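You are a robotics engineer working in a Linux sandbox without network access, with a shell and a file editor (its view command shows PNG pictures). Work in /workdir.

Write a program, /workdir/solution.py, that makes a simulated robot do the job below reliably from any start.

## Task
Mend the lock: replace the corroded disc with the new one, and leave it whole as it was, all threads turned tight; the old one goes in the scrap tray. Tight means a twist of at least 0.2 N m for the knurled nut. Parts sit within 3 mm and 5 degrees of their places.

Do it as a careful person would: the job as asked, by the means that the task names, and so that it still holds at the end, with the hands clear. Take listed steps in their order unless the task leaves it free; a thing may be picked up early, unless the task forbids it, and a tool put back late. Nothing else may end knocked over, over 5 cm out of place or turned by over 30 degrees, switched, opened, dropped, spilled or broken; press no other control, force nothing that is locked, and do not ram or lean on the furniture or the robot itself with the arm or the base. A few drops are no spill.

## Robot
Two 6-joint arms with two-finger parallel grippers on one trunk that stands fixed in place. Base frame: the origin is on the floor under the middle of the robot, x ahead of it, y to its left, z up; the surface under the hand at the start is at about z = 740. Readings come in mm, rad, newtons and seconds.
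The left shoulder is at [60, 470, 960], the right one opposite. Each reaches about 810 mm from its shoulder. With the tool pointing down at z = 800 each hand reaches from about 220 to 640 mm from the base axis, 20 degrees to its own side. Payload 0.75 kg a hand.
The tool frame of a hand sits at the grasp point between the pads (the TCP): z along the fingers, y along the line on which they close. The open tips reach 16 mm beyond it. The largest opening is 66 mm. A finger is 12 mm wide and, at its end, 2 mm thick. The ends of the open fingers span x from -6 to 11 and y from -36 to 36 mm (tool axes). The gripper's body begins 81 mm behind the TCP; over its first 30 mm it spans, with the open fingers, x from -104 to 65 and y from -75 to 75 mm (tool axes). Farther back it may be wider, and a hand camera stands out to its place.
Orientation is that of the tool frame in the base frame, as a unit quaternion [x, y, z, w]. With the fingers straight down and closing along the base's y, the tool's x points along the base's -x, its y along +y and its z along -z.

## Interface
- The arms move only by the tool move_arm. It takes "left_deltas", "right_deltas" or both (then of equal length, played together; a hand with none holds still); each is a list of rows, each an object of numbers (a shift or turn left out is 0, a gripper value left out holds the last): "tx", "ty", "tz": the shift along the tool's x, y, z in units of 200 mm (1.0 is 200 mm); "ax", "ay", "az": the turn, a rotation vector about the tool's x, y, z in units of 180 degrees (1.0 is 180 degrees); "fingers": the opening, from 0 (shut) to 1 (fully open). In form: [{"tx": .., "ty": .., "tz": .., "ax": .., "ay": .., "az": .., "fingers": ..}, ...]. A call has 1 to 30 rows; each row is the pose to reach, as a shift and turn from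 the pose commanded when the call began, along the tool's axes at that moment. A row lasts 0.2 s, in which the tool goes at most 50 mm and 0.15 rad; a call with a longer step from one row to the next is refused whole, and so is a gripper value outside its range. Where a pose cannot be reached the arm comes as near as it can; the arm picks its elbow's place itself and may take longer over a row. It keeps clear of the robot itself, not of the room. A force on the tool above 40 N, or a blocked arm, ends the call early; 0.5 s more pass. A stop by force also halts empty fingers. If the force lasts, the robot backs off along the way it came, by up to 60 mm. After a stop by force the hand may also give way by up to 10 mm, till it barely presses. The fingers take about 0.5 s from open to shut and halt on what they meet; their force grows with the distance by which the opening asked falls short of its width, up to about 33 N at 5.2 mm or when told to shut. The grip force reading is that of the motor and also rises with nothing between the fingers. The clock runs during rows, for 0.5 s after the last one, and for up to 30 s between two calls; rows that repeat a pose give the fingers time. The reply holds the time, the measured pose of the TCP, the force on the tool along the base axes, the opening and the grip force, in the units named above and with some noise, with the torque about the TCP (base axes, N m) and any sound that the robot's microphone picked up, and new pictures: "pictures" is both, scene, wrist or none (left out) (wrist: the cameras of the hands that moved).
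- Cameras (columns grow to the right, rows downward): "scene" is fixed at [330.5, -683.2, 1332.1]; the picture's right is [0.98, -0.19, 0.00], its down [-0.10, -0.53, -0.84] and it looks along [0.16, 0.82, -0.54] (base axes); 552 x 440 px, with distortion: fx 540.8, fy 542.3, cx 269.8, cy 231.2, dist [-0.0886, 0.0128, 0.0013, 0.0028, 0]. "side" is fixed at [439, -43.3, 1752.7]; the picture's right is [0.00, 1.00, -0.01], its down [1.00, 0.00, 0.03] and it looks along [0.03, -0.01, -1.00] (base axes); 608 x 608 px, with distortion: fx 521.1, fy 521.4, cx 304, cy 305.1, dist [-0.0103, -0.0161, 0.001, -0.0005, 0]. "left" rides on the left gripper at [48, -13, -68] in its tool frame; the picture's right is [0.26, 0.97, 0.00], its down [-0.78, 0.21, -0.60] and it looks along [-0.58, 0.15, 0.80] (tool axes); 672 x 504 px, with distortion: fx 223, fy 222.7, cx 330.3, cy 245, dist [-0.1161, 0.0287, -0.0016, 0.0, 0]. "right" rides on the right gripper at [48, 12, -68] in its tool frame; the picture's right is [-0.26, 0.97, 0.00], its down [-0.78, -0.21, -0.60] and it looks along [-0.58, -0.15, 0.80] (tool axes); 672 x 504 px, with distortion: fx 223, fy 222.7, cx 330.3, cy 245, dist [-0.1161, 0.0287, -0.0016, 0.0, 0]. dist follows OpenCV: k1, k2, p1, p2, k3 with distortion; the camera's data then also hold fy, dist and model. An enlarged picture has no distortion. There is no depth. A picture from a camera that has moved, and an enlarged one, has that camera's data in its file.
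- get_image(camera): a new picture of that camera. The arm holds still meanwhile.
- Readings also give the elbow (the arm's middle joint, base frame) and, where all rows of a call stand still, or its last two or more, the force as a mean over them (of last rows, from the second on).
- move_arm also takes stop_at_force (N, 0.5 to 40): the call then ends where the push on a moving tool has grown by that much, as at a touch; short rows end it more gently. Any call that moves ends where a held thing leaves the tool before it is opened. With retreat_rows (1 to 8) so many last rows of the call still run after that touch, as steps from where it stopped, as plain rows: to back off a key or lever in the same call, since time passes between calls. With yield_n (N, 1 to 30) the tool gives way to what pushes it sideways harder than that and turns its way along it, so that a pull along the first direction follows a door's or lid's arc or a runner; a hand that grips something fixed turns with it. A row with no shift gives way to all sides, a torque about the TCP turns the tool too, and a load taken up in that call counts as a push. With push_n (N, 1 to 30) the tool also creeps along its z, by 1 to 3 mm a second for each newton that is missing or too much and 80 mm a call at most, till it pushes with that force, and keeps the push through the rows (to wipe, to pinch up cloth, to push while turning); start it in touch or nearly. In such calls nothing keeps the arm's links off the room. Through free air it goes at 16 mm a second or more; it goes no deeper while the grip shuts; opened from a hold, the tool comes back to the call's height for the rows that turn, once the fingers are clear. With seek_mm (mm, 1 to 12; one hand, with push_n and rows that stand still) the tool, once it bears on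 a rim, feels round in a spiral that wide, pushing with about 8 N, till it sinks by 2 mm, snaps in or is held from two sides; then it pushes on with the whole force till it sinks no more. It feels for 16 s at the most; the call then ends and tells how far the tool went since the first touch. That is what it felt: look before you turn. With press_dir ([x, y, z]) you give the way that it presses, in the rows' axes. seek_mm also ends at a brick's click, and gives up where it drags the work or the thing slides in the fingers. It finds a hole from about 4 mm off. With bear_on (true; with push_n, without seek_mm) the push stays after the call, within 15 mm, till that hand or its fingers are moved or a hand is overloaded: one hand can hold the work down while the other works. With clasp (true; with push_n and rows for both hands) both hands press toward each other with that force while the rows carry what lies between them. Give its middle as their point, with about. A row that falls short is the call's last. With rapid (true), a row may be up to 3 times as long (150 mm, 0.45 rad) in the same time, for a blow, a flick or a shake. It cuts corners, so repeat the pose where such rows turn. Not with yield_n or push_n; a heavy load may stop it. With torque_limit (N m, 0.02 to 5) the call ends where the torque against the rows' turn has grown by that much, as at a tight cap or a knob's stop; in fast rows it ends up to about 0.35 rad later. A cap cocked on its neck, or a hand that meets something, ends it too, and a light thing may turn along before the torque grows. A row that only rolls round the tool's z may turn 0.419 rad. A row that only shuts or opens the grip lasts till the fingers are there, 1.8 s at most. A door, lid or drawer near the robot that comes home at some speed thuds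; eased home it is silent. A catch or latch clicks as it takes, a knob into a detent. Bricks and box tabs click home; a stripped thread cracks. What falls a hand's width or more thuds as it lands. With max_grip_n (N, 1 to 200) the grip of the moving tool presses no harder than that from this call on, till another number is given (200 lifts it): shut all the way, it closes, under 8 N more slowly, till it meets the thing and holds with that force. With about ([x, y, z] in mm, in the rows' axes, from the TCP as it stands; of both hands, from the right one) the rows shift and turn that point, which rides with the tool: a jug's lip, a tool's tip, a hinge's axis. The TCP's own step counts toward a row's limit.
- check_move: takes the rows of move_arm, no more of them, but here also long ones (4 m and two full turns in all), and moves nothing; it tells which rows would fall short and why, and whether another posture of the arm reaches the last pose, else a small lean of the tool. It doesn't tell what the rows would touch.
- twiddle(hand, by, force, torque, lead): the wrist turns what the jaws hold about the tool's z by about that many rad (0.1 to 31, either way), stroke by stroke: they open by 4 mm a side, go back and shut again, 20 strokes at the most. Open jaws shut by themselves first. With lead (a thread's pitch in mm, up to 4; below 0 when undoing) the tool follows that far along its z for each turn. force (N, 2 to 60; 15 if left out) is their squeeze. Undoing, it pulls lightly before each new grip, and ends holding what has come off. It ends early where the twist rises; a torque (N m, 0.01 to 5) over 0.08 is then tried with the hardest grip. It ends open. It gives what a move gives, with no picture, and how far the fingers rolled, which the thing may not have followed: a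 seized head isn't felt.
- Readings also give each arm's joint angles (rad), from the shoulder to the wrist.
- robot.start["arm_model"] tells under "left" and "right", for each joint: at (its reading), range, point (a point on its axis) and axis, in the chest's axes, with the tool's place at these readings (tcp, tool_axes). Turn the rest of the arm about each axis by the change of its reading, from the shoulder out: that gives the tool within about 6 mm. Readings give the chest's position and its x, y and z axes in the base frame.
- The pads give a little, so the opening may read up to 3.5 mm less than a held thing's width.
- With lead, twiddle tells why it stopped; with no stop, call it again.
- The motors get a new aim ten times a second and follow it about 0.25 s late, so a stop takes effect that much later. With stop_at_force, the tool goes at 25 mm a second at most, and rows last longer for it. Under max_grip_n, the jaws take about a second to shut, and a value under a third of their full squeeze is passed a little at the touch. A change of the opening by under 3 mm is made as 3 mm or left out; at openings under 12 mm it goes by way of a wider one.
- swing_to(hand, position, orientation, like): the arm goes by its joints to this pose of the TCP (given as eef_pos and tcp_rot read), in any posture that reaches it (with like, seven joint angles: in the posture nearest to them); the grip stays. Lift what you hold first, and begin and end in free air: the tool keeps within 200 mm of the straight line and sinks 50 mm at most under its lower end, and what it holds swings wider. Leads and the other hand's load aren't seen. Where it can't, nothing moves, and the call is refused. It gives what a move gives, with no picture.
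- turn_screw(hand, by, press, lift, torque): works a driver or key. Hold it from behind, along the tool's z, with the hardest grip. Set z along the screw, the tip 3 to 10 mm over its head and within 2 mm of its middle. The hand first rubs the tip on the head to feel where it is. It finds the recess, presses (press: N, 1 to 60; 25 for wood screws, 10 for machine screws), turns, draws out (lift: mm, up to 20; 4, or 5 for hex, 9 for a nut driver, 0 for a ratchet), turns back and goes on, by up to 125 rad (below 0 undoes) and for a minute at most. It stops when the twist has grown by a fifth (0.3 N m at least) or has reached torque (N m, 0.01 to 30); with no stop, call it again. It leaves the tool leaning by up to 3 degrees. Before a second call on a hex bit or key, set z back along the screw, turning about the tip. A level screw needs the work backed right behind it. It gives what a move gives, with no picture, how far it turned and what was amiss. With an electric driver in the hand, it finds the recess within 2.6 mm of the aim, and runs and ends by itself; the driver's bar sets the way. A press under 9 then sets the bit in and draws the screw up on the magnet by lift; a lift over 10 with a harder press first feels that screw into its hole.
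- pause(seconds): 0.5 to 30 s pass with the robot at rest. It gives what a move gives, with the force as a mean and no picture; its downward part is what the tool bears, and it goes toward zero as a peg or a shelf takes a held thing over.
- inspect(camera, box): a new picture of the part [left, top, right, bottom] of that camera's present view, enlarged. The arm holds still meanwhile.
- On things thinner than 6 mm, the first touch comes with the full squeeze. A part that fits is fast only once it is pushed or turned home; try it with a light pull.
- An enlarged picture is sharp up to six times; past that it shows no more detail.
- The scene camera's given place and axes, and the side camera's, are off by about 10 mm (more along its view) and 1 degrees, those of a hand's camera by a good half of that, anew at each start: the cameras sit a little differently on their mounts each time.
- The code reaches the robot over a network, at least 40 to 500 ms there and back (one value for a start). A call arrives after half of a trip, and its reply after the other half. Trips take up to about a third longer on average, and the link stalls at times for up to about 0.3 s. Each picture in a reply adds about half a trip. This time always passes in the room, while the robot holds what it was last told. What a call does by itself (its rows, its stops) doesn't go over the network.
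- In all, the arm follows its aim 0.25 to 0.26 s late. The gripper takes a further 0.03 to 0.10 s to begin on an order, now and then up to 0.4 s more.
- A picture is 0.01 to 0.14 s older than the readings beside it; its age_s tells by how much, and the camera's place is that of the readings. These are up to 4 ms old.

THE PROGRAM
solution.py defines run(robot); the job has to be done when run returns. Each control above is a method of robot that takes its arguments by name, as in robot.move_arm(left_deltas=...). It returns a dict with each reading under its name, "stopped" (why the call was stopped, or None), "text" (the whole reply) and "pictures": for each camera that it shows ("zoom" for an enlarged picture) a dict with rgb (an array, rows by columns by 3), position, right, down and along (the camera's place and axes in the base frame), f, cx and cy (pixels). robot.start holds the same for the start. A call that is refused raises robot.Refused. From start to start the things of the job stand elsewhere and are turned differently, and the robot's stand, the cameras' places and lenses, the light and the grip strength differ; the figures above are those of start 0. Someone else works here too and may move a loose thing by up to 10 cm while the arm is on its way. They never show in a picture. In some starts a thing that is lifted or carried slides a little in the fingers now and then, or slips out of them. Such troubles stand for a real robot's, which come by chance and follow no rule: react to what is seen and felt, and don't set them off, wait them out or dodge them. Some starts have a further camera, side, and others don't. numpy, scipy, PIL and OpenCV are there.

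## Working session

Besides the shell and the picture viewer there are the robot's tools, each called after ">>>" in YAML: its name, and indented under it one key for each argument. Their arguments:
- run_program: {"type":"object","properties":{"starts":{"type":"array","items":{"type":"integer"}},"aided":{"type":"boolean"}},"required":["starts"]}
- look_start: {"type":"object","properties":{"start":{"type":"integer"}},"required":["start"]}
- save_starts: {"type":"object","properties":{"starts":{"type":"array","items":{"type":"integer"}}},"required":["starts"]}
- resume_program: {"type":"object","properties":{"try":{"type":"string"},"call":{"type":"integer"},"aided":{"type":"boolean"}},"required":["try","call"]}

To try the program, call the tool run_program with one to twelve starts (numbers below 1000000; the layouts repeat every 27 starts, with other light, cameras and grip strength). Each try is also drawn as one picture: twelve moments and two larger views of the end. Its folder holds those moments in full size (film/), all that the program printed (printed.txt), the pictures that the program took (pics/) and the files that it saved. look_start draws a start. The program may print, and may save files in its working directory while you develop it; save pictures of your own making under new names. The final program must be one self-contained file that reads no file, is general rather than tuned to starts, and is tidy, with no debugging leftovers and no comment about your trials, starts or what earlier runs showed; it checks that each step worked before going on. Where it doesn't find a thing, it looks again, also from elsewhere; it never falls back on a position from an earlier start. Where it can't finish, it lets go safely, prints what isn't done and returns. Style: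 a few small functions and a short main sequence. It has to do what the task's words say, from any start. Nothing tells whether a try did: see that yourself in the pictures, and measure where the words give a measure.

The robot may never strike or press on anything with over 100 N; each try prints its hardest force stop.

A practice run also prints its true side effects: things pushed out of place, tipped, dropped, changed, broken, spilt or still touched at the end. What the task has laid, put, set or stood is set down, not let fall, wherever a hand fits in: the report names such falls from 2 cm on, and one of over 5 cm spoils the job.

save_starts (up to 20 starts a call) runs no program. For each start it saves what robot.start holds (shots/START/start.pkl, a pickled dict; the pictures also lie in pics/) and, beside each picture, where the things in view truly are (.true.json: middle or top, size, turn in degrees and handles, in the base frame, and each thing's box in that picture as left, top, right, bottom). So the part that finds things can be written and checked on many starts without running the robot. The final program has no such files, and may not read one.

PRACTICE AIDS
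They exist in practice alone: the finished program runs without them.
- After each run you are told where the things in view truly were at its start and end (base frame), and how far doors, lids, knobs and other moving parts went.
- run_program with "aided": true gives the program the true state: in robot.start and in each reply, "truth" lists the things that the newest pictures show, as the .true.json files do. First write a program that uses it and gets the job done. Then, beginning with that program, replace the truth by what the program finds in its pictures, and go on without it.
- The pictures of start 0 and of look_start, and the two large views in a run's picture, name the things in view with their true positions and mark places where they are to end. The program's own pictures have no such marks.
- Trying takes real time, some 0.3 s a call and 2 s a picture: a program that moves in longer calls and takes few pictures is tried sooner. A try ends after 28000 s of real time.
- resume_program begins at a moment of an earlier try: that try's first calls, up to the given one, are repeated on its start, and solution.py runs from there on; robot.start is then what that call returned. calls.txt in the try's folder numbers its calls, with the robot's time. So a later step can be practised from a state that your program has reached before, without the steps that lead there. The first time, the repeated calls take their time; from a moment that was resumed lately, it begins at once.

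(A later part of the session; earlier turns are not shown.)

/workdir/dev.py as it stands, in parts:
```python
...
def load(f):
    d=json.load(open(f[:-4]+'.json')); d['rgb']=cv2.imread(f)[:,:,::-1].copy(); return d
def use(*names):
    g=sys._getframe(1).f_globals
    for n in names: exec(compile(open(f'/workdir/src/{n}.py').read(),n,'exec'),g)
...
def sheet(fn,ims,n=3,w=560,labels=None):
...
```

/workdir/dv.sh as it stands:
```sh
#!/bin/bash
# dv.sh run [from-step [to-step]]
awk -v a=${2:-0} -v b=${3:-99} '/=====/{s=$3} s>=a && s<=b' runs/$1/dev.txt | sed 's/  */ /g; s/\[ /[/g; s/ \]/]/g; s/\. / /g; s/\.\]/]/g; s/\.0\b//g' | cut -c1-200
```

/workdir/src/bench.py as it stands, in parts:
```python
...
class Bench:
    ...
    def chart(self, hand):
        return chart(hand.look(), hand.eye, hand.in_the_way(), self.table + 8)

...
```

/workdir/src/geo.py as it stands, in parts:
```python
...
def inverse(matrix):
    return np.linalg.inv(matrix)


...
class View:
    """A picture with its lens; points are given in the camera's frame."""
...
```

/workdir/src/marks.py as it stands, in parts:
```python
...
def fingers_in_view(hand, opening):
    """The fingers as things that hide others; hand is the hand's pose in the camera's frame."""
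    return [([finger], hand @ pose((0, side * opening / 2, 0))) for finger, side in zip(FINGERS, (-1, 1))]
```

>>> run_program:
  starts: [208,209,210,211,212,213,214,215,216,217,218,219]
  aided: true

```text
start 208: the program ran to its end; ended at 1228 s after 542 calls; force stops 0; side effects: none; picture: runs/028_start208/film.png
truly, at the start (base frame, mm): disc middle [615.0, -213.0, 746.0], turned 58.0 degrees; lock cover middle [467.0, 22.0, 781.0], turned -90.0 degrees; knurled nut middle [467.0, -52.0, 797.0], turned -90.0 degrees; lock knob middle [467.0, 95.0, 799.0], turned -90.0 degrees; lock knob middle [467.0, 49.0, 799.0], turned -90.0 degrees; lock knob middle [467.0, 3.0, 799.0], turned -90.0 degrees; scrap top [437.0, 287.0, 744.0], turned -96.0 degrees; scrap tray middle [437.0, 287.0, 751.0], turned -96.0 degrees; leaflet middle [731.0, 135.0, 873.0], turned -87.0 degrees
truly, at the end (base frame, mm): disc middle [467.0, 95.0, 779.0], turned -90.0 degrees; disc middle [282.0, -11.0, 746.0], turned 171.0 degrees; disc middle [467.0, 3.0, 779.0], turned -90.0 degrees; lock cover middle [312.0, 100.0, 749.0], turned -50.0 degrees; knurled nut middle [385.0, -229.0, 747.0], turned -73.0 degrees; lock knob middle [310.0, 232.0, 748.0], turned -90.0 degrees; lock knob middle [323.0, 306.0, 748.0], turned -70.0 degrees; lock knob middle [300.0, -250.0, 748.0], turned -92.0 degrees; corroded disc middle [437.0, 287.0, 750.0], turned -46.0 degrees; scrap top [435.0, 288.0, 744.0], turned -95.0 degrees; scrap tray middle [435.0, 288.0, 751.0], turned -95.0 degrees
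Gave up: the new disc can't be taken. Not done: put on the new disc; put on the cover; screw the nut tight; press on knob 1; press on knob 2; press on knob 3.

start 209: the program ran to its end; ended at 667 s after 333 calls; force stops 0; side effects: none; picture: runs/028_start209/film.png
truly, at the start (base frame, mm): disc middle [544.0, -136.0, 746.0], turned 34.0 degrees; lock cover middle [467.0, 22.0, 781.0], turned -90.0 degrees; knurled nut middle [467.0, -52.0, 797.0], turned -90.0 degrees; lock knob middle [467.0, 95.0, 799.0], turned -90.0 degrees; lock knob middle [467.0, 49.0, 799.0], turned -90.0 degrees; lock knob middle [467.0, 3.0, 799.0], turned -90.0 degrees; scrap top [491.0, 315.0, 744.0], turned -91.0 degrees; scrap tray middle [491.0, 315.0, 751.0], turned -91.0 degrees
truly, at the end (base frame, mm): disc middle [467.0, 95.0, 779.0], turned -90.0 degrees; disc middle [467.0, 49.0, 779.0], turned -90.0 degrees; disc middle [467.0, 3.0, 779.0], turned -90.0 degrees; lock cover middle [272.0, 81.0, 749.0], turned -51.0 degrees; knurled nut middle [310.0, -236.0, 747.0], turned 68.0 degrees; lock knob middle [309.0, 246.0, 748.0], turned -92.0 degrees; lock knob middle [323.0, 317.0, 748.0], turned -67.0 degrees; lock knob middle [383.0, 244.0, 748.0], turned -67.0 degrees; corroded disc middle [496.0, 318.0, 750.0], turned -41.0 degrees; scrap top [491.0, 315.0, 744.0], turned -91.0 degrees; scrap tray middle [491.0, 315.0, 751.0], turned -91.0 degrees
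Gave up: no hand gets at the cover. Not done: put on the cover; screw the nut tight; press on knob 1; press on knob 2; press on knob 3.

start 210: the program ran to its end; ended at 1178 s after 578 calls; force stops 1, the hardest at 52 N; side effects: none; picture: runs/028_start210/film.png
truly, at the start (base frame, mm): disc middle [517.0, -165.0, 746.0], turned 51.0 degrees; lock cover middle [467.0, 22.0, 781.0], turned -90.0 degrees; knurled nut middle [467.0, -52.0, 797.0], turned -90.0 degrees; lock knob middle [467.0, 95.0, 799.0], turned -90.0 degrees; lock knob middle [467.0, 49.0, 799.0], turned -90.0 degrees; lock knob middle [467.0, 3.0, 799.0], turned -90.0 degrees; scrap top [454.0, 255.0, 744.0], turned -89.0 degrees; scrap tray middle [454.0, 255.0, 751.0], turned -89.0 degrees; leaflet middle [706.0, -97.0, 873.0], turned -75.0 degrees
truly, at the end (base frame, mm): disc middle [468.0, 49.0, 779.0], turned -90.0 degrees; disc middle [467.0, 3.0, 779.0], turned -90.0 degrees; lock cover middle [466.0, 22.0, 781.0], turned -90.0 degrees; knurled nut middle [467.0, -52.0, 797.0], turned 42.0 degrees; lock knob middle [312.0, 233.0, 748.0], turned -91.0 degrees; lock knob middle [312.0, 309.0, 748.0], turned -70.0 degrees; lock knob middle [336.0, 160.0, 748.0], turned -90.0 degrees; corroded disc middle [460.0, 251.0, 750.0], turned -50.0 degrees; scrap top [455.0, 255.0, 744.0], turned -89.0 degrees; scrap tray middle [455.0, 255.0, 751.0], turned -89.0 degrees
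Gave up: no hand gets at the nut. Not done: screw the nut tight; press on knob 1; press on knob 2; press on knob 3.

start 211: the program ran to its end; ended at 1061 s after 489 calls; force stops 0; side effects: none; picture: runs/028_start211/film.png
truly, at the start (base frame, mm): disc middle [249.0, 56.0, 746.0], turned -113.0 degrees; lock cover middle [467.0, 22.0, 781.0], turned -90.0 degrees; knurled nut middle [467.0, -52.0, 797.0], turned -90.0 degrees; lock knob middle [467.0, 95.0, 799.0], turned -90.0 degrees; lock knob middle [467.0, 49.0, 799.0], turned -90.0 degrees; lock knob middle [467.0, 3.0, 799.0], turned -90.0 degrees; scrap top [434.0, 269.0, 744.0], turned -104.0 degrees; scrap tray middle [434.0, 269.0, 751.0], turned -104.0 degrees
truly, at the end (base frame, mm): disc middle [467.0, 95.0, 779.0], turned -90.0 degrees; disc middle [249.0, 56.0, 746.0], turned -113.0 degrees; disc middle [467.0, 3.0, 779.0], turned -90.0 degrees; lock cover middle [314.0, 129.0, 749.0], turned -51.0 degrees; knurled nut middle [302.0, -168.0, 747.0], turned 77.0 degrees; lock knob middle [314.0, 236.0, 748.0], turned -90.0 degrees; lock knob middle [302.0, 309.0, 748.0], turned -69.0 degrees; lock knob middle [309.0, -233.0, 748.0], turned -91.0 degrees; corroded disc middle [439.0, 266.0, 750.0], turned -48.0 degrees; scrap top [434.0, 269.0, 744.0], turned -104.0 degrees; scrap tray middle [434.0, 269.0, 751.0], turned -104.0 degrees
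Gave up: the new disc can't be taken. Not done: put on the new disc; put on the cover; screw the nut tight; press on knob 1; press on knob 2; press on knob 3.

start 212: the program ran to its end; ended at 3442 s after 1980 calls; force stops 0; side effects: none; picture: runs/028_start212/film.png
truly, at the start (base frame, mm): disc middle [348.0, 11.0, 746.0], turned -144.0 degrees; lock cover middle [467.0, 72.0, 781.0], turned -90.0 degrees; knurled nut middle [467.0, -2.0, 797.0], turned -90.0 degrees; lock knob middle [467.0, 144.0, 799.0], turned -90.0 degrees; lock knob middle [467.0, 98.0, 799.0], turned -90.0 degrees; lock knob middle [467.0, 53.0, 799.0], turned -90.0 degrees; scrap top [444.0, 331.0, 744.0], turned -96.0 degrees; scrap tray middle [444.0, 331.0, 751.0], turned -96.0 degrees; leaflet middle [736.0, 174.0, 873.0], turned -70.0 degrees
truly, at the end (base frame, mm): disc middle [467.0, 99.0, 779.0], turned -90.0 degrees; lock cover middle [468.0, 72.0, 781.0], turned -90.0 degrees; knurled nut middle [369.0, 208.0, 747.0], turned -166.0 degrees; lock knob middle [313.0, 241.0, 748.0], turned -90.0 degrees; lock knob middle [300.0, 311.0, 748.0], turned -90.0 degrees; lock knob middle [327.0, 169.0, 748.0], turned -89.0 degrees; corroded disc middle [445.0, 330.0, 750.0], turned -47.0 degrees; scrap top [444.0, 331.0, 744.0], turned -96.0 degrees; scrap tray middle [444.0, 331.0, 751.0], turned -96.0 degrees
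Gave up: the nut does not lie in the fingers as it should. Not done: screw the nut tight; press on knob 1; press on knob 2; press on knob 3.

start 213: the program ran to its end; ended at 1296 s after 634 calls; force stops 0; side effects: none; picture: runs/028_start213/film.png
truly, at the start (base frame, mm): disc middle [549.0, -296.0, 746.0], turned 173.0 degrees; lock cover middle [467.0, 22.0, 781.0], turned -90.0 degrees; knurled nut middle [467.0, -52.0, 797.0], turned -90.0 degrees; lock knob middle [467.0, 95.0, 799.0], turned -90.0 degrees; lock knob middle [467.0, 49.0, 799.0], turned -90.0 degrees; lock knob middle [467.0, 3.0, 799.0], turned -90.0 degrees; scrap top [372.0, 247.0, 744.0], turned -88.0 degrees; scrap tray middle [372.0, 247.0, 751.0], turned -88.0 degrees; leaflet middle [745.0, 66.0, 873.0], turned -73.0 degrees
truly, at the end (base frame, mm): disc middle [467.0, 49.0, 779.0], turned -90.0 degrees; lock cover middle [467.0, 22.0, 781.0], turned -89.0 degrees; knurled nut middle [467.0, -52.0, 797.0], turned 30.0 degrees; lock knob middle [290.0, 135.0, 748.0], turned -89.0 degrees; lock knob middle [359.0, 123.0, 748.0], turned -88.0 degrees; lock knob middle [303.0, 385.0, 748.0], turned -67.0 degrees; corroded disc middle [377.0, 247.0, 750.0], turned -58.0 degrees; scrap top [372.0, 246.0, 744.0], turned -88.0 degrees; scrap tray middle [372.0, 246.0, 751.0], turned -88.0 degrees
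Gave up: no hand gets at the nut. Not done: screw the nut tight; press on knob 1; press on knob 2; press on knob 3.

start 214: the program ran to its end; ended at 1438 s after 858 calls; force stops 0; side effects: none; picture: runs/028_start214/film.png
truly, at the start (base frame, mm): disc middle [434.0, -165.0, 746.0], turned -76.0 degrees; lock cover middle [467.0, 22.0, 781.0], turned -90.0 degrees; knurled nut middle [467.0, -52.0, 797.0], turned -90.0 degrees; lock knob middle [467.0, 95.0, 799.0], turned -90.0 degrees; lock knob middle [467.0, 49.0, 799.0], turned -90.0 degrees; lock knob middle [467.0, 3.0, 799.0], turned -90.0 degrees; scrap top [445.0, 341.0, 744.0], turned -53.0 degrees; scrap tray middle [445.0, 341.0, 751.0], turned -53.0 degrees
truly, at the end (base frame, mm): disc middle [468.0, 48.0, 779.0], turned -90.0 degrees; lock cover middle [466.0, 22.0, 781.0], turned -90.0 degrees; knurled nut middle [467.0, -52.0, 797.0], turned 64.0 degrees; lock knob middle [467.0, 94.0, 799.0], turned -89.0 degrees; lock knob middle [467.0, 48.0, 799.0], turned -87.0 degrees; lock knob middle [467.0, 3.0, 799.0], turned -88.0 degrees; corroded disc middle [452.0, 342.0, 750.0], turned -41.0 degrees; scrap top [446.0, 341.0, 744.0], turned -53.0 degrees; scrap tray middle [446.0, 341.0, 751.0], turned -53.0 degrees
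The lock is mended.

start 215: the program ran to its end; ended at 385 s after 194 calls; force stops 0; side effects: none; picture: runs/028_start215/film.png
truly, at the start (base frame, mm): disc middle [394.0, -158.0, 746.0], turned -168.0 degrees; lock cover middle [467.0, 22.0, 781.0], turned -90.0 degrees; knurled nut middle [467.0, -52.0, 797.0], turned -90.0 degrees; lock knob middle [467.0, 95.0, 799.0], turned -90.0 degrees; lock knob middle [467.0, 49.0, 799.0], turned -90.0 degrees; lock knob middle [467.0, 3.0, 799.0], turned -90.0 degrees; scrap top [359.0, 263.0, 744.0], turned -102.0 degrees; scrap tray middle [359.0, 263.0, 751.0], turned -102.0 degrees; leaflet middle [752.0, 137.0, 873.0], turned -76.0 degrees
truly, at the end (base frame, mm): disc middle [394.0, -158.0, 746.0], turned -168.0 degrees; lock cover middle [467.0, 23.0, 781.0], turned -90.0 degrees; knurled nut middle [461.0, -61.0, 803.0], turned 140.0 degrees; lock knob middle [289.0, 140.0, 748.0], turned -110.0 degrees; lock knob middle [358.0, 130.0, 748.0], turned -89.0 degrees; lock knob middle [468.0, 239.0, 748.0], turned -68.0 degrees; scrap top [359.0, 263.0, 744.0], turned -102.0 degrees; scrap tray middle [359.0, 263.0, 751.0], turned -102.0 degrees
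Gave up: no hand gets at the nut. Not done: take off the nut; take off the cover; find the corroded disc; lay the corroded disc in the tray; put on the new disc; put on the cover; screw the nut tight; press on knob 1; press on knob 2; press on knob 3.

start 216: the program ran to its end; ended at 1072 s after 465 calls; force stops 0; side effects: none; picture: runs/028_start216/film.png
truly, at the start (base frame, mm): disc middle [322.0, 194.0, 746.0], turned -169.0 degrees; lock cover middle [467.0, 22.0, 781.0], turned -90.0 degrees; knurled nut middle [467.0, -52.0, 797.0], turned -90.0 degrees; lock knob middle [467.0, 95.0, 799.0], turned -90.0 degrees; lock knob middle [467.0, 49.0, 799.0], turned -90.0 degrees; lock knob middle [467.0, 3.0, 799.0], turned -90.0 degrees; scrap top [553.0, 272.0, 744.0], turned -88.0 degrees; scrap tray middle [553.0, 272.0, 751.0], turned -88.0 degrees; leaflet middle [678.0, -100.0, 873.0], turned -75.0 degrees
truly, at the end (base frame, mm): disc middle [467.0, 95.0, 779.0], turned -90.0 degrees; disc middle [322.0, 194.0, 746.0], turned -169.0 degrees; disc middle [467.0, 3.0, 779.0], turned -90.0 degrees; lock cover middle [301.0, 76.0, 749.0], turned -52.0 degrees; knurled nut middle [313.0, -240.0, 747.0], turned 81.0 degrees; lock knob middle [300.0, 261.0, 748.0], turned -91.0 degrees; lock knob middle [372.0, 251.0, 748.0], turned -70.0 degrees; lock knob middle [348.0, 322.0, 748.0], turned -70.0 degrees; corroded disc middle [556.0, 270.0, 750.0], turned -49.0 degrees; scrap top [553.0, 272.0, 744.0], turned -87.0 degrees; scrap tray middle [553.0, 272.0, 751.0], turned -87.0 degrees
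Gave up: the new disc can't be taken. Not done: put on the new disc; put on the cover; screw the nut tight; press on knob 1; press on knob 2; press on knob 3.

start 217: the program ran to its end; ended at 886 s after 429 calls; force stops 0; side effects: none; picture: runs/028_start217/film.png
truly, at the start (base frame, mm): disc middle [277.0, -110.0, 746.0], turned -108.0 degrees; lock cover middle [467.0, 72.0, 781.0], turned -90.0 degrees; knurled nut middle [467.0, -2.0, 797.0], turned -90.0 degrees; lock knob middle [467.0, 144.0, 799.0], turned -90.0 degrees; lock knob middle [467.0, 98.0, 799.0], turned -90.0 degrees; lock knob middle [467.0, 53.0, 799.0], turned -90.0 degrees; scrap top [411.0, 363.0, 744.0], turned -109.0 degrees; scrap tray middle [411.0, 363.0, 751.0], turned -109.0 degrees
truly, at the end (base frame, mm): disc middle [467.0, 145.0, 779.0], turned -90.0 degrees; disc middle [316.0, 198.0, 746.0], turned -164.0 degrees; disc middle [467.0, 53.0, 779.0], turned -90.0 degrees; lock cover middle [300.0, 54.0, 749.0], turned -49.0 degrees; knurled nut middle [314.0, -230.0, 747.0], turned -152.0 degrees; lock knob middle [311.0, 244.0, 748.0], turned -87.0 degrees; lock knob middle [299.0, 171.0, 748.0], turned -107.0 degrees; lock knob middle [302.0, 315.0, 748.0], turned -65.0 degrees; corroded disc middle [417.0, 368.0, 750.0], turned -35.0 degrees; scrap top [411.0, 363.0, 744.0], turned -109.0 degrees; scrap tray middle [411.0, 363.0, 751.0], turned -109.0 degrees
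Gave up: the fingers did not close on the new disc. Not done: put on the new disc; put on the cover; screw the nut tight; press on knob 1; press on knob 2; press on knob 3.

start 218: the program ran to its end; ended at 520 s after 220 calls; force stops 0; side effects: none; picture: runs/028_start218/film.png
truly, at the start (base frame, mm): disc middle [517.0, -255.0, 746.0], turned 178.0 degrees; lock cover middle [467.0, 23.0, 781.0], turned -90.0 degrees; knurled nut middle [467.0, -51.0, 797.0], turned -90.0 degrees; lock knob middle [467.0, 95.0, 799.0], turned -90.0 degrees; lock knob middle [467.0, 49.0, 799.0], turned -90.0 degrees; lock knob middle [467.0, 3.0, 799.0], turned -90.0 degrees; scrap top [387.0, 233.0, 744.0], turned -61.0 degrees; scrap tray middle [387.0, 233.0, 751.0], turned -61.0 degrees; leaflet middle [719.0, 52.0, 873.0], turned -108.0 degrees
truly, at the end (base frame, mm): disc middle [467.0, 95.0, 779.0], turned -90.0 degrees; disc middle [517.0, -255.0, 746.0], turned 178.0 degrees; disc middle [467.0, 3.0, 779.0], turned -90.0 degrees; lock cover middle [364.0, 408.0, 749.0], turned -12.0 degrees; knurled nut middle [312.0, -235.0, 747.0], turned 76.0 degrees; lock knob middle [288.0, 191.0, 748.0], turned -94.0 degrees; lock knob middle [300.0, 336.0, 748.0], turned -69.0 degrees; lock knob middle [312.0, 119.0, 748.0], turned -88.0 degrees; corroded disc middle [467.0, 49.0, 779.0], turned -90.0 degrees; scrap top [387.0, 233.0, 744.0], turned -61.0 degrees; scrap tray middle [387.0, 233.0, 751.0], turned -61.0 degrees
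Gave up: the left arm does not reach [363. 410. 770.]. Not done: take off the cover; find the corroded disc; lay the corroded disc in the tray; put on the new disc; put on the cover; screw the nut tight; press on knob 1; press on knob 2; press on knob 3.

start 219: the program ran to its end; ended at 1302 s after 687 calls; force stops 2, the hardest at 44 N; side effects: none; picture: runs/028_start219/film.png
truly, at the start (base frame, mm): disc middle [401.0, -229.0, 746.0], turned 157.0 degrees; lock cover middle [467.0, 22.0, 781.0], turned -90.0 degrees; knurled nut middle [467.0, -52.0, 797.0], turned -90.0 degrees; lock knob middle [467.0, 95.0, 799.0], turned -90.0 degrees; lock knob middle [467.0, 49.0, 799.0], turned -90.0 degrees; lock knob middle [467.0, 3.0, 799.0], turned -90.0 degrees; scrap top [512.0, 274.0, 744.0], turned -52.0 degrees; scrap tray middle [512.0, 274.0, 751.0], turned -52.0 degrees
truly, at the end (base frame, mm): lock cover middle [466.0, 22.0, 781.0], turned -90.0 degrees; knurled nut middle [467.0, -52.0, 797.0], turned 65.0 degrees; lock knob middle [467.0, 94.0, 799.0], turned -89.0 degrees; lock knob middle [467.0, 49.0, 799.0], turned -89.0 degrees; lock knob middle [467.0, 2.0, 799.0], turned -87.0 degrees; corroded disc middle [518.0, 277.0, 750.0], turned -40.0 degrees; scrap top [512.0, 274.0, 744.0], turned -52.0 degrees; scrap tray middle [512.0, 274.0, 751.0], turned -52.0 degrees
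The lock is mended.
```

```bash
cd /workdir; for s in 208 209 210 211 212 213 214 215 216 217 218 219; do echo "--- $s"; grep -E "TROUBLE|!!.*(force|block)" runs/028_start$s/dev.txt | cut -c1-150 | sed 's/  */ /g' | head -8; grep ===== runs/028_start$s/dev.txt | tail -1; done
```

```text
--- 208
[254] TROUBLE the fingers did not close on the new disc
[266] TROUBLE the fingers did not close on the new disc
[351] TROUBLE the new disc can't be taken
[413] TROUBLE the new disc can't be taken
[475] TROUBLE the new disc can't be taken
[537] TROUBLE the new disc can't be taken
[240] ===== 9 put on the new disc t None real 505
--- 209
[317] TROUBLE no hand gets at the cover
[319] TROUBLE no hand gets at the cover
[321] TROUBLE no hand gets at the cover
[323] TROUBLE no hand gets at the cover
[325] TROUBLE no hand gets at the cover
[327] TROUBLE no hand gets at the cover
[295] ===== 10 put on the cover t None real 635
--- 210
[548] TROUBLE the nut does not run down tight
[564] !! right t 1156.2 [455.5 -62.7 791.3] F [-7.2 -6.3 11.3] w 0.0 stopped in row 12 (right hand): the force on the tool passed its limit at 52 N (t
[564] TROUBLE the right arm was stopped: stopped in row 12 (right hand): the force on the tool passed its limit at 52 N (the readings are from after t
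[567] TROUBLE no hand gets at the nut
[569] TROUBLE no hand gets at the nut
[571] TROUBLE no hand gets at the nut
[573] TROUBLE no hand gets at the nut
[368] ===== 11 screw the nut tight t None real 727
--- 211
[295] TROUBLE the new disc can't be taken
[333] TROUBLE the new disc can't be taken
[371] TROUBLE the new disc can't be taken
[409] TROUBLE the new disc can't be taken
[447] TROUBLE the new disc can't be taken
[485] TROUBLE the new disc can't be taken
[255] ===== 9 put on the new disc t None real 525
--- 212
[537] TROUBLE the left arm was stopped: stopped in row 11 (left hand): the held thing left the tool; the commanded pose is now the measured one
[955] TROUBLE the nut does not run down tight
[1376] TROUBLE the nut does not run down tight
[1831] TROUBLE the nut does not run down tight
[1934] TROUBLE the left arm was stopped: stopped in row 12 (left hand): the held thing left the tool; the commanded pose is now the measured one
[1963] TROUBLE the nut does not lie in the fingers as it should
[328] ===== 11 screw the nut tight t None real 606
--- 213
[381] TROUBLE the cover does not go on its pin
[601] TROUBLE the nut does not run down tight
[620] TROUBLE the right arm was stopped: stopped in row 18 (right hand): the held thing left the tool; the commanded pose is now the measured one
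[623] TROUBLE no hand gets at the nut
[625] TROUBLE no hand gets at the nut
[627] TROUBLE no hand gets at the nut
[629] TROUBLE no hand gets at the nut
[426] ===== 11 screw the nut tight t None real 826
--- 214
[394] TROUBLE the cover does not go on its pin
[691] TROUBLE the knob does not go on its pin
[780] ===== 14 press on knob 3 t None real 1481
--- 215
[173] TROUBLE the right arm was stopped: stopped in row 10 (right hand): the held thing left the tool; the commanded pose is now the measured one
[181] TROUBLE no hand gets at the nut
[183] TROUBLE no hand gets at the nut
[185] TROUBLE no hand gets at the nut
[187] TROUBLE no hand gets at the nut
[189] TROUBLE no hand gets at the nut
[87] ===== 5 take off the nut t 124.7 real 146
--- 216
[271] TROUBLE the new disc can't be taken
[309] TROUBLE the new disc can't be taken
[347] TROUBLE the new disc can't be taken
[385] TROUBLE the new disc can't be taken
[423] TROUBLE the new disc can't be taken
[461] TROUBLE the new disc can't be taken
[236] ===== 9 put on the new disc t None real 518
--- 217
[272] TROUBLE the left arm was stopped: stopped in row 10 (left hand): the held thing left the tool; the commanded pose is now the measured one
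[288] TROUBLE the fingers did not close on the new disc
[305] TROUBLE the fingers did not close on the new disc
[394] TROUBLE the new disc can't be taken
[413] TROUBLE the fingers did not close on the new disc
[425] TROUBLE the fingers did not close on the new disc
[237] ===== 9 put on the new disc t None real 529
--- 218
[208] TROUBLE the left arm does not reach [364. 410. 768.]
[209] TROUBLE the left arm does not reach [364. 410. 762.]
[210] TROUBLE the left arm does not reach [363. 410. 770.]
[211] TROUBLE the left arm does not reach [363. 410. 762.]
[212] TROUBLE the left arm does not reach [363. 410. 770.]
[213] TROUBLE the left arm does not reach [363. 410. 770.]
[214] TROUBLE the left arm does not reach [363. 410. 770.]
[182] ===== 6 take off the cover t 442.8 real 460
--- 219
[199] !! left t 436.3 [441.3 44.7 816.5] F [-6.6 5.1 -0.2] w 53.3 stopped in row 6 (left hand): the force on the tool passed its limit at 42 N (the 
[199] TROUBLE the left arm was stopped: stopped in row 6 (left hand): the force on the tool passed its limit at 42 N (the readings are from after the 
[213] !! left t 462.7 [372.5 393.2 762.4] F [ 1.9 -0.5 -0.5] w 66.0 stopped in row 4 (left hand): the force on the tool passed its limit at 44 N (the 
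[213] TROUBLE the left arm was stopped: stopped in row 4 (left hand): the force on the tool passed its limit at 44 N (the readings are from after the 
[613] ===== 14 press on knob 3 t None real 1268
```

```bash
cd /workdir; echo 208; ./dv.sh 028_start208 9 9 | head -50; echo 211; ./dv.sh 028_start211 9 9 | head -22; echo 216;  ./dv.sh 028_start216 9 9 | head -22
```

```text
208
[240] ===== 9 put on the new disc t None real 505
[240] grasp new disc left 0.8 -67 0.2
[240] grasp new disc right 0.7 22 0.25
[243] pick out new disc 0.84 [618 -208] was [614 -208]
[245] examine new disc 0.89 0.53 [-0.8 -0.3 3.3] [1.2 -1 147.4] at [617.2 -208.3 741.5] 147.4 T[615 -213 746] z740 y58 t0
[245] grasp new disc right 0.8 35 0.25
[248] pick out new disc 0.86 [618 -208] was [617.2 -208.3]
[250] examine new disc 0.84 0.75 [0.1 -1.7 2.5] [1.1 0.6 -0.1] at [618.1 -209.7 740.6] 147.4 T[615 -213 746] z740 y58 t0
[253] landed [8.9 -2 5.3]
[254] TROUBLE the fingers did not close on the new disc
[256] grasp new disc right 0.8 35 0.25
[258] pick out new disc 0.87 [650 -218] was [618.1 -209.7]
[258] grasp new disc right 1.8 35 0.4
[260] pick out new disc 0.91 [652 -218] was [650 -218]
[262] examine new disc 0.83 0.75 [-0.5 -0.5 3.5] [1.1 0.4 -1.2] at [651.5 -218.5 741.7] 146.1 T[650 -222 746] z740 y57 t0
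[265] landed [7.6 -3.2 9.2]
[266] TROUBLE the fingers did not close on the new disc
[268] grasp new disc right 1.8 34 0.4
[270] pick out new disc 0.93 [676 -228] was [651.5 -218.5]
[270] grasp new disc right 2.8 34 0.5
[273] pick out new disc 0.95 [676 -228] was [676 -228]
[275] examine new disc 0.84 0.75 [-0.7 -1.8 4.1] [1.1 0.5 7.6] at [675.3 -229.8 742.3] 153.7 T[674 -233 746] z740 y64 t0
[276] landed [0.6 -7.3 0.3]
[280] load new disc 0.84 0.71 [-0.5 -0.1 0] [1 0.5 0.2] w 26.9
[280] park new disc 7.3 (array([288 , 0 , 738.2]), np.float64(-100))
[283] load new disc 0.86 0.72 [0.2 -0.2 0.2] [0.1 0.1 0.5] w 26.9
[286] set down new disc [-4 -8.3 -6.2] [-1.5 -4.8 12.4]
[295] pick out new disc 0.18 [208 18] was [284 -8.3]
[299] pick out new disc 0.3 [472 124] was [284 -8.3]
[301] pick out new disc 0.71 [278 -4] was [284 -8.3]
[305] pick out new disc 0.18 [200 22] was [278 -4]
[309] pick out new disc 0.29 [472 124] was [278 -4]
[311] pick out new disc 0.71 [278 -4] was [278 -4]
[315] pick out new disc 0.18 [200 22] was [278 -4]
[319] pick out new disc 0.32 [472 124] was [278 -4]
[321] pick out new disc 0.7 [278 -4] was [278 -4]
[325] pick out new disc 0.18 [200 22] was [278 -4]
[329] pick out new disc 0.34 [472 124] was [278 -4]
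[331] pick out new disc 0.72 [278 -4] was [278 -4]
[335] pick out new disc 0.18 [198 22] was [278 -4]
[339] pick out new disc 0.37 [472 124] was [278 -4]
[341] pick out new disc 0.7 [278 -4] was [278 -4]
[345] pick out new disc 0.18 [198 22] was [278 -4]
[349] pick out new disc 0.38 [472 124] was [278 -4]
[351] pick out new disc 0.72 [278 -4] was [278 -4]
[351] TROUBLE the new disc can't be taken
[357] pick out new disc 0.18 [198 22] was [278 -4]
[361] pick out new disc 0.34 [472 124] was [278 -4]
[363] pick out new disc 0.75 [278 -4] was [278 -4]
[367] pick out new disc 0.18 [200 22] was [278 -4]
211
[255] ===== 9 put on the new disc t None real 525
[255] grasp new disc left 0.6 -68 0.2
[255] grasp new disc right 3.7 158 0.3
[259] pick out new disc 0.73 [248 60] was [250 58]
[261] examine new disc 0.9 0.75 [-0.3 1.6 1.2] [-0.4 0.2 -24.8] at [247.7 61.6 742.6] -24.8 T[249 56 746] z740 y-113 t0
[261] grasp new disc left 4 -137 0.4
[267] pick out new disc 0.18 [226 -58] was [247.7 61.6]
[269] pick out new disc 0 [248 62] was [247.7 61.6]
[271] pick out new disc 0.77 [246 60] was [247.7 61.6]
[271] grasp new disc left 4.2 -137 0.4
[273] pick out new disc 0.18 [224 -64] was [246 60]
[275] pick out new disc 0 [246 60] was [246 60]
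[277] pick out new disc 0.75 [246 60] was [246 60]
[277] grasp new disc left 4.2 -137 0.4
[279] pick out new disc 0.18 [226 -64] was [246 60]
[281] pick out new disc 0 [246 60] was [246 60]
[283] pick out new disc 0.74 [246 60] was [246 60]
[283] grasp new disc left 4.2 -137 0.4
[285] pick out new disc 0.18 [224 -64] was [246 60]
[287] pick out new disc 0 [246 60] was [246 60]
[289] pick out new disc 0.73 [246 60] was [246 60]
[289] grasp new disc left 4.2 -137 0.4
216
[236] ===== 9 put on the new disc t None real 518
[236] grasp new disc left 0.6 -67 0.2
[238] pick out new disc 0.77 [322 196] was [318 192]
[240] examine new disc 0.91 0.75 [1.3 -0.7 -0.4] [1.5 -0.6 -77.7] at [323.3 195.3 738.5] -77.7 T[322 194 746] z740 y-169 t0
[243] pick out new disc 0.12 [234 188] was [323.3 195.3]
[245] pick out new disc 0.09 [336 190] was [323.3 195.3]
[247] pick out new disc 0.58 [318 192] was [323.3 195.3]
[249] pick out new disc 0.1 [226 182] was [318 192]
[251] pick out new disc 0.1 [336 204] was [318 192]
[253] pick out new disc 0.58 [318 192] was [318 192]
[255] pick out new disc 0.11 [226 184] was [318 192]
[257] pick out new disc 0.09 [336 184] was [318 192]
[259] pick out new disc 0.56 [318 192] was [318 192]
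[261] pick out new disc 0.11 [226 184] was [318 192]
[263] pick out new disc 0.1 [336 190] was [318 192]
[265] pick out new disc 0.61 [318 192] was [318 192]
[267] pick out new disc 0.1 [226 184] was [318 192]
[269] pick out new disc 0.09 [338 184] was [318 192]
[271] pick out new disc 0.58 [318 192] was [318 192]
[271] TROUBLE the new disc can't be taken
[275] pick out new disc 0.11 [226 182] was [318 192]
[277] pick out new disc 0.1 [338 202] was [318 192]
```

```bash
cd /workdir; echo 217; ./dv.sh 028_start217 9 9 | head -60; echo 209; ./dv.sh 028_start209 10 10 | head -30; ./dv.sh 028_start209 6 6
```

```text
217
[237] ===== 9 put on the new disc t None real 529
[237] grasp new disc left 0.3 -68 0.1
[237] grasp new disc right 1.4 112 0.15
[240] pick out new disc 0.72 [276 -110] was [276 -94]
[242] examine new disc 0.87 0.75 [2.4 1.8 -2] [-0.7 0.4 -18.6] at [278.4 -108.2 739.1] -18.6 T[277 -110 746] z740 y-108 t0
[242] grasp new disc right 0.5 94 0.1
[245] pick out new disc 0.76 [276 -108] was [278.4 -108.2]
[247] examine new disc 0.9 0.74 [0.8 0.2 -1.7] [-0.4 0.4 0.1] at [276.8 -107.8 739.4] -18.5 T[277 -110 746] z740 y-108 t0
[249] landed [0.2 2.3 -1]
[253] load new disc 0.89 0.69 [-0.1 3.2 0.5] [-0.3 -0.9 -0.7] w 26.7
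[253] park new disc 10.9 (array([264 , -24 , 741.1]), np.float64(-21))
[256] load new disc 0.87 0.66 [-0 -0.1 0.1] [0.1 0.1 -0] w 26.7
[259] set down new disc [-1 -0 -0.2] [0.2 -1.5 8.3]
[266] pick out new disc 0.85 [266 -32] was [263 -24]
[268] examine new disc 0.93 0.68 [-1.4 -0.9 0.6] [-0.6 -0.3 1.2] at [264.6 -32.9 741.7] -19.5 T[264 -29 746] z740 y-109 t0
[270] landed [2 -0.3 0.4]
[272] !! left t 559.7 [265.4 -30.8 769.9] F [-0.7 1.9 0.2] w 0 stopped in row 10 (left hand): the held thing left the tool; the commanded pose is now the measured one []
[272] TROUBLE the left arm was stopped: stopped in row 10 (left hand): the held thing left the tool; the commanded pose is now the measured one
[277] pick out new disc 0.81 [262 -32] was [265.3 -29.6]
[279] examine new disc 0.94 0.63 [-1.3 0.5 0.9] [-0.6 -0.3 -0.7] at [260.7 -31.5 742] -20.2 T[260 -27 746] z740 y-110 t0
[287] landed [-0.4 0.8 5.7]
[288] TROUBLE the fingers did not close on the new disc
[292] pick out new disc 0.8 [260 -32] was [260.7 -31.5]
[294] examine new disc 0.94 0.72 [-0.8 -0 0.6] [-0.7 -0.4 -0] at [259.2 -32 741.7] -20.2 T[258 -28 746] z740 y-109 t0
[304] landed [-1.5 7.5 5.6]
[305] TROUBLE the fingers did not close on the new disc
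[309] pick out new disc 0.76 [260 -32] was [259.2 -32]
[311] examine new disc 0.94 0.72 [-1.4 -0.3 0.5] [-0.6 -0.5 0.4] at [258.6 -32.3 741.6] -19.8 T[257 -28 746] z740 y-109 t0
[311] grasp new disc left 2.7 -132 0.3
[314] pick out new disc 0.22 [262 -26] was [258.6 -32.3]
[318] pick out new disc 0.09 [328 -72] was [258.6 -32.3]
[320] pick out new disc 0.79 [252 -30] was [258.6 -32.3]
[320] grasp new disc right 3.4 138 0.35
[322] pick out new disc 0.83 [260 -28] was [252 -30]
[324] examine new disc 0.89 0.75 [0.2 1.7 -1.2] [-0.7 0.2 -0.8] at [260.2 -26.3 739.9] -20.6 T[257 -28 746] z740 y-109 t0
[326] landed [-0.9 2.4 -0.3]
[330] load new disc 0.81 0.73 [-2 1.8 1.1] [-0.5 -0.5 0.1] w 26.7
[330] park new disc 5.9 (array([360 , 108 , 741.1]), np.float64(-81))
[334] load new disc 0.82 0.74 [0.1 0.1 -0.2] [-0.1 0 0.1] w 26.7
[338] set down new disc [-2.9 3.8 2.6] [-4.9 -8.2 6.4]
[346] pick out new disc 0.66 [364 112] was [357.1 111.8]
[348] examine new disc 0 1 [0.7 -3.9 5.3] [0 -0 -0] at [364.7 108.1 746.4] -80.3 T[341 191 746] z740 y-177 t0
[352] pick out new disc 0.39 [344 186] was [364 112]
[354] pick out new disc 0.59 [352 194] was [364 112]
[357] pick out new disc 0.32 [350 194] was [352 194]
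[360] pick out new disc 0.39 [346 186] was [352 194]
[362] pick out new disc 0.6 [352 194] was [352 194]
[365] pick out new disc 0.36 [350 196] was [352 194]
[368] pick out new disc 0.39 [346 188] was [352 194]
[370] pick out new disc 0.59 [352 194] was [352 194]
[373] pick out new disc 0.38 [350 196] was [352 194]
[376] pick out new disc 0.4 [346 186] was [352 194]
[378] pick out new disc 0.59 [352 194] was [352 194]
[381] pick out new disc 0.41 [350 196] was [352 194]
[384] pick out new disc 0.49 [346 186] was [352 194]
[386] pick out new disc 0.61 [352 194] was [352 194]
[389] pick out new disc 0.36 [352 196] was [352 194]
[392] pick out new disc 0.43 [346 186] was [352 194]
[394] pick out new disc 0.61 [352 194] was [352 194]
[394] TROUBLE the new disc can't be taken
209
[295] ===== 10 put on the cover t None real 635
[298] pick out cover 0.68 [322 114] was [311.6 116.9]
[300] examine cover 0 1 [-5 4.5 -5.3] [-0 0 -0] at [317 118.5 734.5] 42 T[272 81 749] z740 y-51 t0
[303] pick out cover 0.12 [330 106] was [322 114]
[305] pick out cover 0.44 [286 82] was [322 114]
[308] pick out cover 0.1 [308 106] was [322 114]
[310] pick out cover 0.75 [262 82] was [322 114]
[310] grasp cover right 3.5 128 0.4
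[312] pick out cover 0.51 [266 92] was [262 82]
[314] examine cover 1 1 [-20.1 20.3 3.3] [1.2 0.9 -1.9] at [245.9 112.3 743.1] 40.1 T[272 81 749] z740 y-51 t0
[314] grasp cover right 7.1 130 0.6
[317] pick out cover 0.63 [152 130] was [245.9 112.3]
[317] grasp cover left inf -88 0.1
[317] TROUBLE no hand gets at the cover
[319] grasp cover left inf -88 0.1
[319] TROUBLE no hand gets at the cover
[321] grasp cover left inf -88 0.1
[321] TROUBLE no hand gets at the cover
[323] grasp cover left inf -88 0.1
[323] TROUBLE no hand gets at the cover
[325] grasp cover left inf -88 0.1
[325] TROUBLE no hand gets at the cover
[327] grasp cover left inf -88 0.1
[327] TROUBLE no hand gets at the cover
[333] END real 695
[181] ===== 6 take off the cover t 398.6 real 425
[181] grasp cover left 2.2 -90 0.35
[185] sight l 12 0.93 [-0.4 -2.5 1.3] [-0.2 -0.5 -0.3]
[187] sight l 0 0.92 [0.4 -0.2 0.4] [0.2 -0 0.2]
[188] examine cover 1 1 [-0.2 -0.1 0] [-0.2 0 -0.1] at [469.8 18 771.8] 0.2 T[467 23 781] z772 y-90 t0
[190] sight l 0 0.9 [0.2 0 -0.1] [0.1 -0.1 0.2]
[190] landed [0.9 1.7 0.7]
[194] load cover 0.15 1 [0.9 -6.9 -6.3] [5.6 -3.3 3] w 53.4
[194] load cover 0.14 1 [0.6 -6.9 -6.3] [5.7 -3.1 2.4] w 53.4
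[194] park cover 2 (array([312 , 120 , 739.8]), np.float64(40))
[198] load cover 0.91 1 [-0.6 0.8 -0.7] [4.5 3.3 1.4] w 53.4
[202] set down cover [-0.4 -3.1 3.1] [-1.6 2.4 7.7]
```

```bash
cd /workdir; cat tr.py; cat dev.py; ls runs/028_start208/pics | head -5; python3 tr.py 028_start208 249 254; python3 tr.py 028_start208 283 288;  python3 tr.py 028_start217 277 288
```

```text
import sys,pickle,numpy as np
np.set_printoptions(precision=1,suppress=True,linewidth=200)
log=pickle.load(open(f'runs/{sys.argv[1]}/log.pkl','rb')); a,b=int(sys.argv[2]),int(sys.argv[3]); q=None
for e in log:
    if a<=e['call']<=b and e['kind']=='send':
        print(e['call'],e['side'][0],'now',e['now'][:3,3],'dq',None if q is None else np.round((e['joints']-q)*1e3).astype(int),'lead',np.round((e['aim']-e['joints'])*1e3).astype(int),'F',e['force'],'w',e['opening'],'B',np.round(e['lead'][:,:5].T*1e3).astype(int).tolist())
    if e['kind']=='send': q=e['joints']
import json,pickle,sys,glob
import numpy as np,cv2
np.set_printoptions(precision=2, suppress=True, linewidth=170)
def load(f):
    d=json.load(open(f[:-4]+'.json')); d['rgb']=cv2.imread(f)[:,:,::-1].copy(); return d
def use(*names):
    g=sys._getframe(1).f_globals
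    for n in names: exec(compile(open(f'/workdir/src/{n}.py').read(),n,'exec'),g)
def dots(im,uv,c,r=1):
    for p in np.asarray(uv).reshape(-1,2):
        if np.isfinite(p).all() and np.abs(p).max()<5000: cv2.circle(im,(int(p[0]*16),int(p[1]*16)),int(r*16),c,-1,cv2.LINE_AA,4)
def sheet(fn,ims,n=3,w=560,labels=None):
    out=[]
    for k,im in enumerate(ims):
        h=int(w*0.76); s=min(w/im.shape[1],h/im.shape[0]); im=cv2.resize(im,None,fx=s,fy=s,interpolation=cv2.INTER_AREA if s<1 else cv2.INTER_CUBIC)
        c=np.zeros((h,w,3),np.uint8); c[:im.shape[0],:im.shape[1]]=im[:h,:w]
        if labels: cv2.putText(c,str(labels[k]),(5,18),0,0.55,(255,0,255),2)
        out.append(c)
    while len(out)%n: out.append(np.zeros_like(out[0]))
    cv2.imwrite(fn,np.vstack([np.hstack(out[i:i+n]) for i in range(0,len(out),n)])[:,:,::-1])
000_left.json
000_left.png
000_right.json
000_right.png
000_scene.json
249 r now [ 608.  -220.4  754. ] dq [  -2   89  102   -6 -158    4] lead [  2  64 -78  24  16 -16] F [1.6 0.4 1.5] w 38.0 B [[-8, -4], [-14, 57], [-76, -13], [-3, 3], [-11, 12]]
251 r now [ 625.6 -212.3  749.9] dq [ -2  38 -48   6 -54  -8] lead [  2  70 -86  18  24  -8] F [-2.2 -1.6  5.6] w 38.0 B [[-8, -3], [-14, 60], [-76, -16], [-3, 3], [-9, 13]]
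252 r now [ 626.1 -212.1  749.8] dq [ 0  1 -1 -1 -2  3] lead [  2  74 -85  19  21 -11] F [-3.3 -1.3  8.1] w 38.0 B [[-8, -3], [-14, 65], [-79, -16], [-3, 3], [-6, 13]]
253 r now [ 627.  -211.7  749.5] dq [ 0  1  0 -1 -5  0] lead [  2  78 -85  19  21 -10] F [-9.4 -4.8 10.2] w 38.0 B [[-8, -3], [-14, 65], [-79, -16], [-3, 3], [-6, 13]]
254 r now [ 627.8 -210.6  750.1] dq [ 1  0  0  1 -6  0] lead [  1  78 -84  18  26 -10] F [-2.4 -0.8  9.8] w 0.0 B [[-8, -3], [-14, 65], [-79, -16], [-3, 3], [-6, 13]]
284 r now [286.2 -10.3 736.7] dq [   0  133   94   53 -179  -97] lead [ -7  42 -39  21   7 -17] F [2.5 0.8 7.1] w 26.9 B [[-7, -1], [-13, 55], [-83, -22], [-3, 3], [4, 18]]
285 r now [286.4  -9.8 736.6] dq [-1  0  1  5 -3 -5] lead [ -6  48 -40  17   5 -15] F [ 0.6 -1.4  8.8] w 26.9 B [[-7, -1], [-16, 49], [-83, -25], [-3, 3], [4, 18]]
286 r now [286.8  -9.7 735.7] dq [ 0  3 -2  0 -1  1] lead [ -6  52 -40  19   1 -19] F [-1.5 -4.8 12.4] w 26.9 B [[-7, -1], [-16, 49], [-83, -25], [-3, 3], [4, 18]]
287 r now [288.   -8.4 735. ] dq [-1  2 -1  6 -7  5] lead [ -4  50 -39  13   8 -24] F [-0.6 -1.6  9.9] w 37.6 B [[-7, -1], [-16, 49], [-83, -25], [-3, 3], [4, 18]]
288 r now [288.2 -12.7 766.6] dq [  2 -71  11 -44  57  61] lead [ -7  -6 -34  23  12 -24] F [ 1.6  3.6 -2.2] w 37.8 B [[-7, -1], [-16, 49], [-83, -25], [-3, 3], [4, 18]]
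278 l now [262.2 -32.  771.6] dq [   7  108   34   -5 -141   18] lead [ 2 -3 -3 -1  0 -1] F [-0.3  0.3  1.6] w 38.0 B [[-3, 2], [-38, -1], [-11, -3], [-3, 3], [-3, 5]]
280 l now [261.4 -32.1 754.5] dq [  1  30   5  -1 -35  -2] lead [ -1  11  -3   6 -19 -15] F [ 1.  -1.4  2.6] w 38.0 B [[-3, 2], [-38, -2], [-11, -3], [-3, 3], [-2, 5]]
281 l now [260.9 -31.4 753.4] dq [ 0  1  3  1 -2 -2] lead [ -1  16  -6   4 -23 -13] F [0.7 0.9 2. ] w 38.0 B [[-3, 2], [-38, 4], [-11, -3], [-3, 3], [-5, 5]]
282 l now [260.8 -31.3 753.1] dq [ 1  1  0 -2  1  2] lead [ -2  21  -5   7 -29 -15] F [0.  0.2 2.5] w 38.0 B [[-3, 2], [-38, 4], [-11, -3], [-3, 3], [-5, 5]]
283 l now [260.8 -31.4 752.3] dq [ 0  2  0  0 -1 -1] lead [ -2  25  -4   6 -34 -13] F [-0.5  1.3  1.9] w 38.0 B [[-3, 2], [-38, 4], [-11, -3], [-3, 3], [-5, 5]]
284 l now [260.7 -31.3 752. ] dq [ 0  0  1  0 -1  0] lead [ -2  30  -5   6 -38 -13] F [0.1 0.9 1.9] w 38.0 B [[-3, 2], [-38, 4], [-11, -3], [-3, 3], [-5, 5]]
285 l now [260.6 -31.2 751.8] dq [ 0  0  1  0 -1  0] lead [ -2  36  -6   6 -43 -13] F [-0.4  0.9  2.2] w 38.0 B [[-3, 2], [-38, 4], [-11, -3], [-3, 3], [-5, 5]]
286 l now [260.4 -30.8 751.5] dq [ 0  1  0  1  1 -1] lead [ -2  41  -6   5 -50 -11] F [-0.5  0.4  2. ] w 38.0 B [[-3, 2], [-38, 4], [-11, -3], [-3, 3], [-5, 5]]
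287 l now [260.4 -30.7 751.3] dq [ 0  0  1  0 -1  0] lead [ -2  47  -6   4 -56 -11] F [-0.5  0.5  1. ] w 38.0 B [[-3, 2], [-38, 4], [-11, -3], [-3, 3], [-5, 5]]
288 l now [259.4 -31.3 750.8] dq [ -1   1   0   8  -2 -15] lead [ -1  46  -6  -4 -53   4] F [-0.8  2.7  0.4] w 12.2 B [[-3, 2], [-38, 4], [-11, -3], [-3, 3], [-5, 5]]
```

```bash
cd /workdir; python3 - <<'EOF'
import pickle,numpy as np
np.set_printoptions(precision=2,suppress=True,linewidth=200)
s=pickle.load(open('runs/028_start217/start.pkl','rb')); print(np.array(s['arm_model']['left']['range']))
log=pickle.load(open('runs/028_start217/log.pkl','rb'))
for e in log:
    if e['call'] in (267,268,269,270,271,272,278,280,287,296,304): print(e['call'],e['kind'],e['joints'],e['now'][:3,3],e['now'][:3,2], e['force'])
EOF
sed -n '278,288p' runs/028_start217/calls.txt | cut -c1-260
```

```text
[[-3.05  3.05]
 [-1.82  1.22]
 [ 0.    0.  ]
 [ 0.03  3.11]
 [-3.05  3.05]
 [-1.83  2.2 ]
 [-3.05  3.05]]
267 send [ 1.21  0.82  1.24 -0.05  1.   -0.3 ] [265.58 -30.03 771.27] [ 0.   -0.09 -1.  ] [-2.3  6.4  1.8]
268 look [ 1.21  0.81  1.24 -0.04  1.   -0.29] [263.86 -29.42 771.47] [ 0.   -0.09 -1.  ] [-2.3  6.4  1.8]
269 send [ 1.21  0.86  1.23 -0.05  0.95 -0.26] [266.61 -32.66 746.15] [ 0.01 -0.1  -0.99] [0.  1.1 2.2]
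270 send [ 1.21  0.87  1.23 -0.05  0.94 -0.26] [266.61 -33.21 745.65] [ 0.01 -0.1  -0.99] [-0.3  2.6  2.1]
271 send [ 1.21  0.87  1.23 -0.05  0.94 -0.26] [266.86 -33.96 745.24] [ 0.01 -0.11 -0.99] [0.1 1.5 6. ]
272 send [ 1.21  0.82  1.23 -0.05  1.   -0.27] [265.4  -30.83 769.87] [ 0.   -0.09 -1.  ] [-0.7  1.9  0.2]
278 send [ 1.22  0.81  1.24 -0.05  0.99 -0.26] [262.17 -31.99 771.65] [ 0.01 -0.1  -1.  ] [-0.3  0.3  1.6]
280 send [ 1.22  0.84  1.25 -0.05  0.96 -0.26] [261.39 -32.1  754.55] [ 0.01 -0.1  -0.99] [ 1.  -1.4  2.6]
287 send [ 1.22  0.85  1.25 -0.05  0.95 -0.26] [260.37 -30.74 751.26] [ 0.01 -0.1  -1.  ] [-0.5  0.5  1. ]
296 send [ 1.22  0.83  1.26 -0.05  0.98 -0.27] [258.69 -25.12 757.3 ] [-0.   -0.08 -1.  ] [0.6 0.3 2.6]
304 send [ 1.22  0.84  1.27 -0.05  0.96 -0.27] [257.69 -24.53 750.8 ] [-0.   -0.08 -1.  ] [-0.2  0.2  1.9]
278 569.8 s move_arm
279 570.1 s inspect
280 572.6 s move_arm
281 573.6 s move_arm
282 574.7 s move_arm
283 576.1 s move_arm
284 577.5 s move_arm
285 578.4 s move_arm
286 579.8 s move_arm
287 580.7 s move_arm
288 582.3 s move_arm
```

```bash
cd /workdir; cat > an25.py <<'EOF'
from dev import *
import os
use('geo','edges','marks','parts','chart','chain','hand','bench')
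def looks(run):
    log={e['call']:e for e in pickle.load(open(f'runs/{run}/log.pkl','rb')) if e['kind']=='look'}
    F=[f for f in sorted(glob.glob(f'runs/{run}/pics/*.png'),key=lambda f:int(os.path.basename(f).split('_')[0])) if '/000_' not in f]
    for e,f in zip(log.values(),F): e['f']=f
    return log
PAL=np.array([(230,230,200),(150,150,130),(255,255,255),(140,90,40),(255,140,0),(200,200,0),(0,160,0),(200,0,0),(120,120,160),(20,20,20),(0,0,90)],np.uint8)
def charted(e,z=748):
    v=View(load(e['f'])); return v,chart(v,e['now']@inverse(e['mount']),fingers_in_view(e['mount'],e['opening']),z)
if __name__=='__main__':
    ims=[];lab=[]
    for a in sys.argv[1:]:
        r,c=a.split(':'); e=looks(r if '_' in r else '028_start'+r)[int(c)]; v,n=charted(e); ims+=[v.rgb,PAL[n][::-1,::-1][:,100:500]]; lab+=[a,'']
    sheet('v/a.png',ims,4,480,lab)
EOF
python3 an25.py 211:267 216:243 208:295 217:352 217:357 209:298 209:317 209:308
```

```text
(no output)
```

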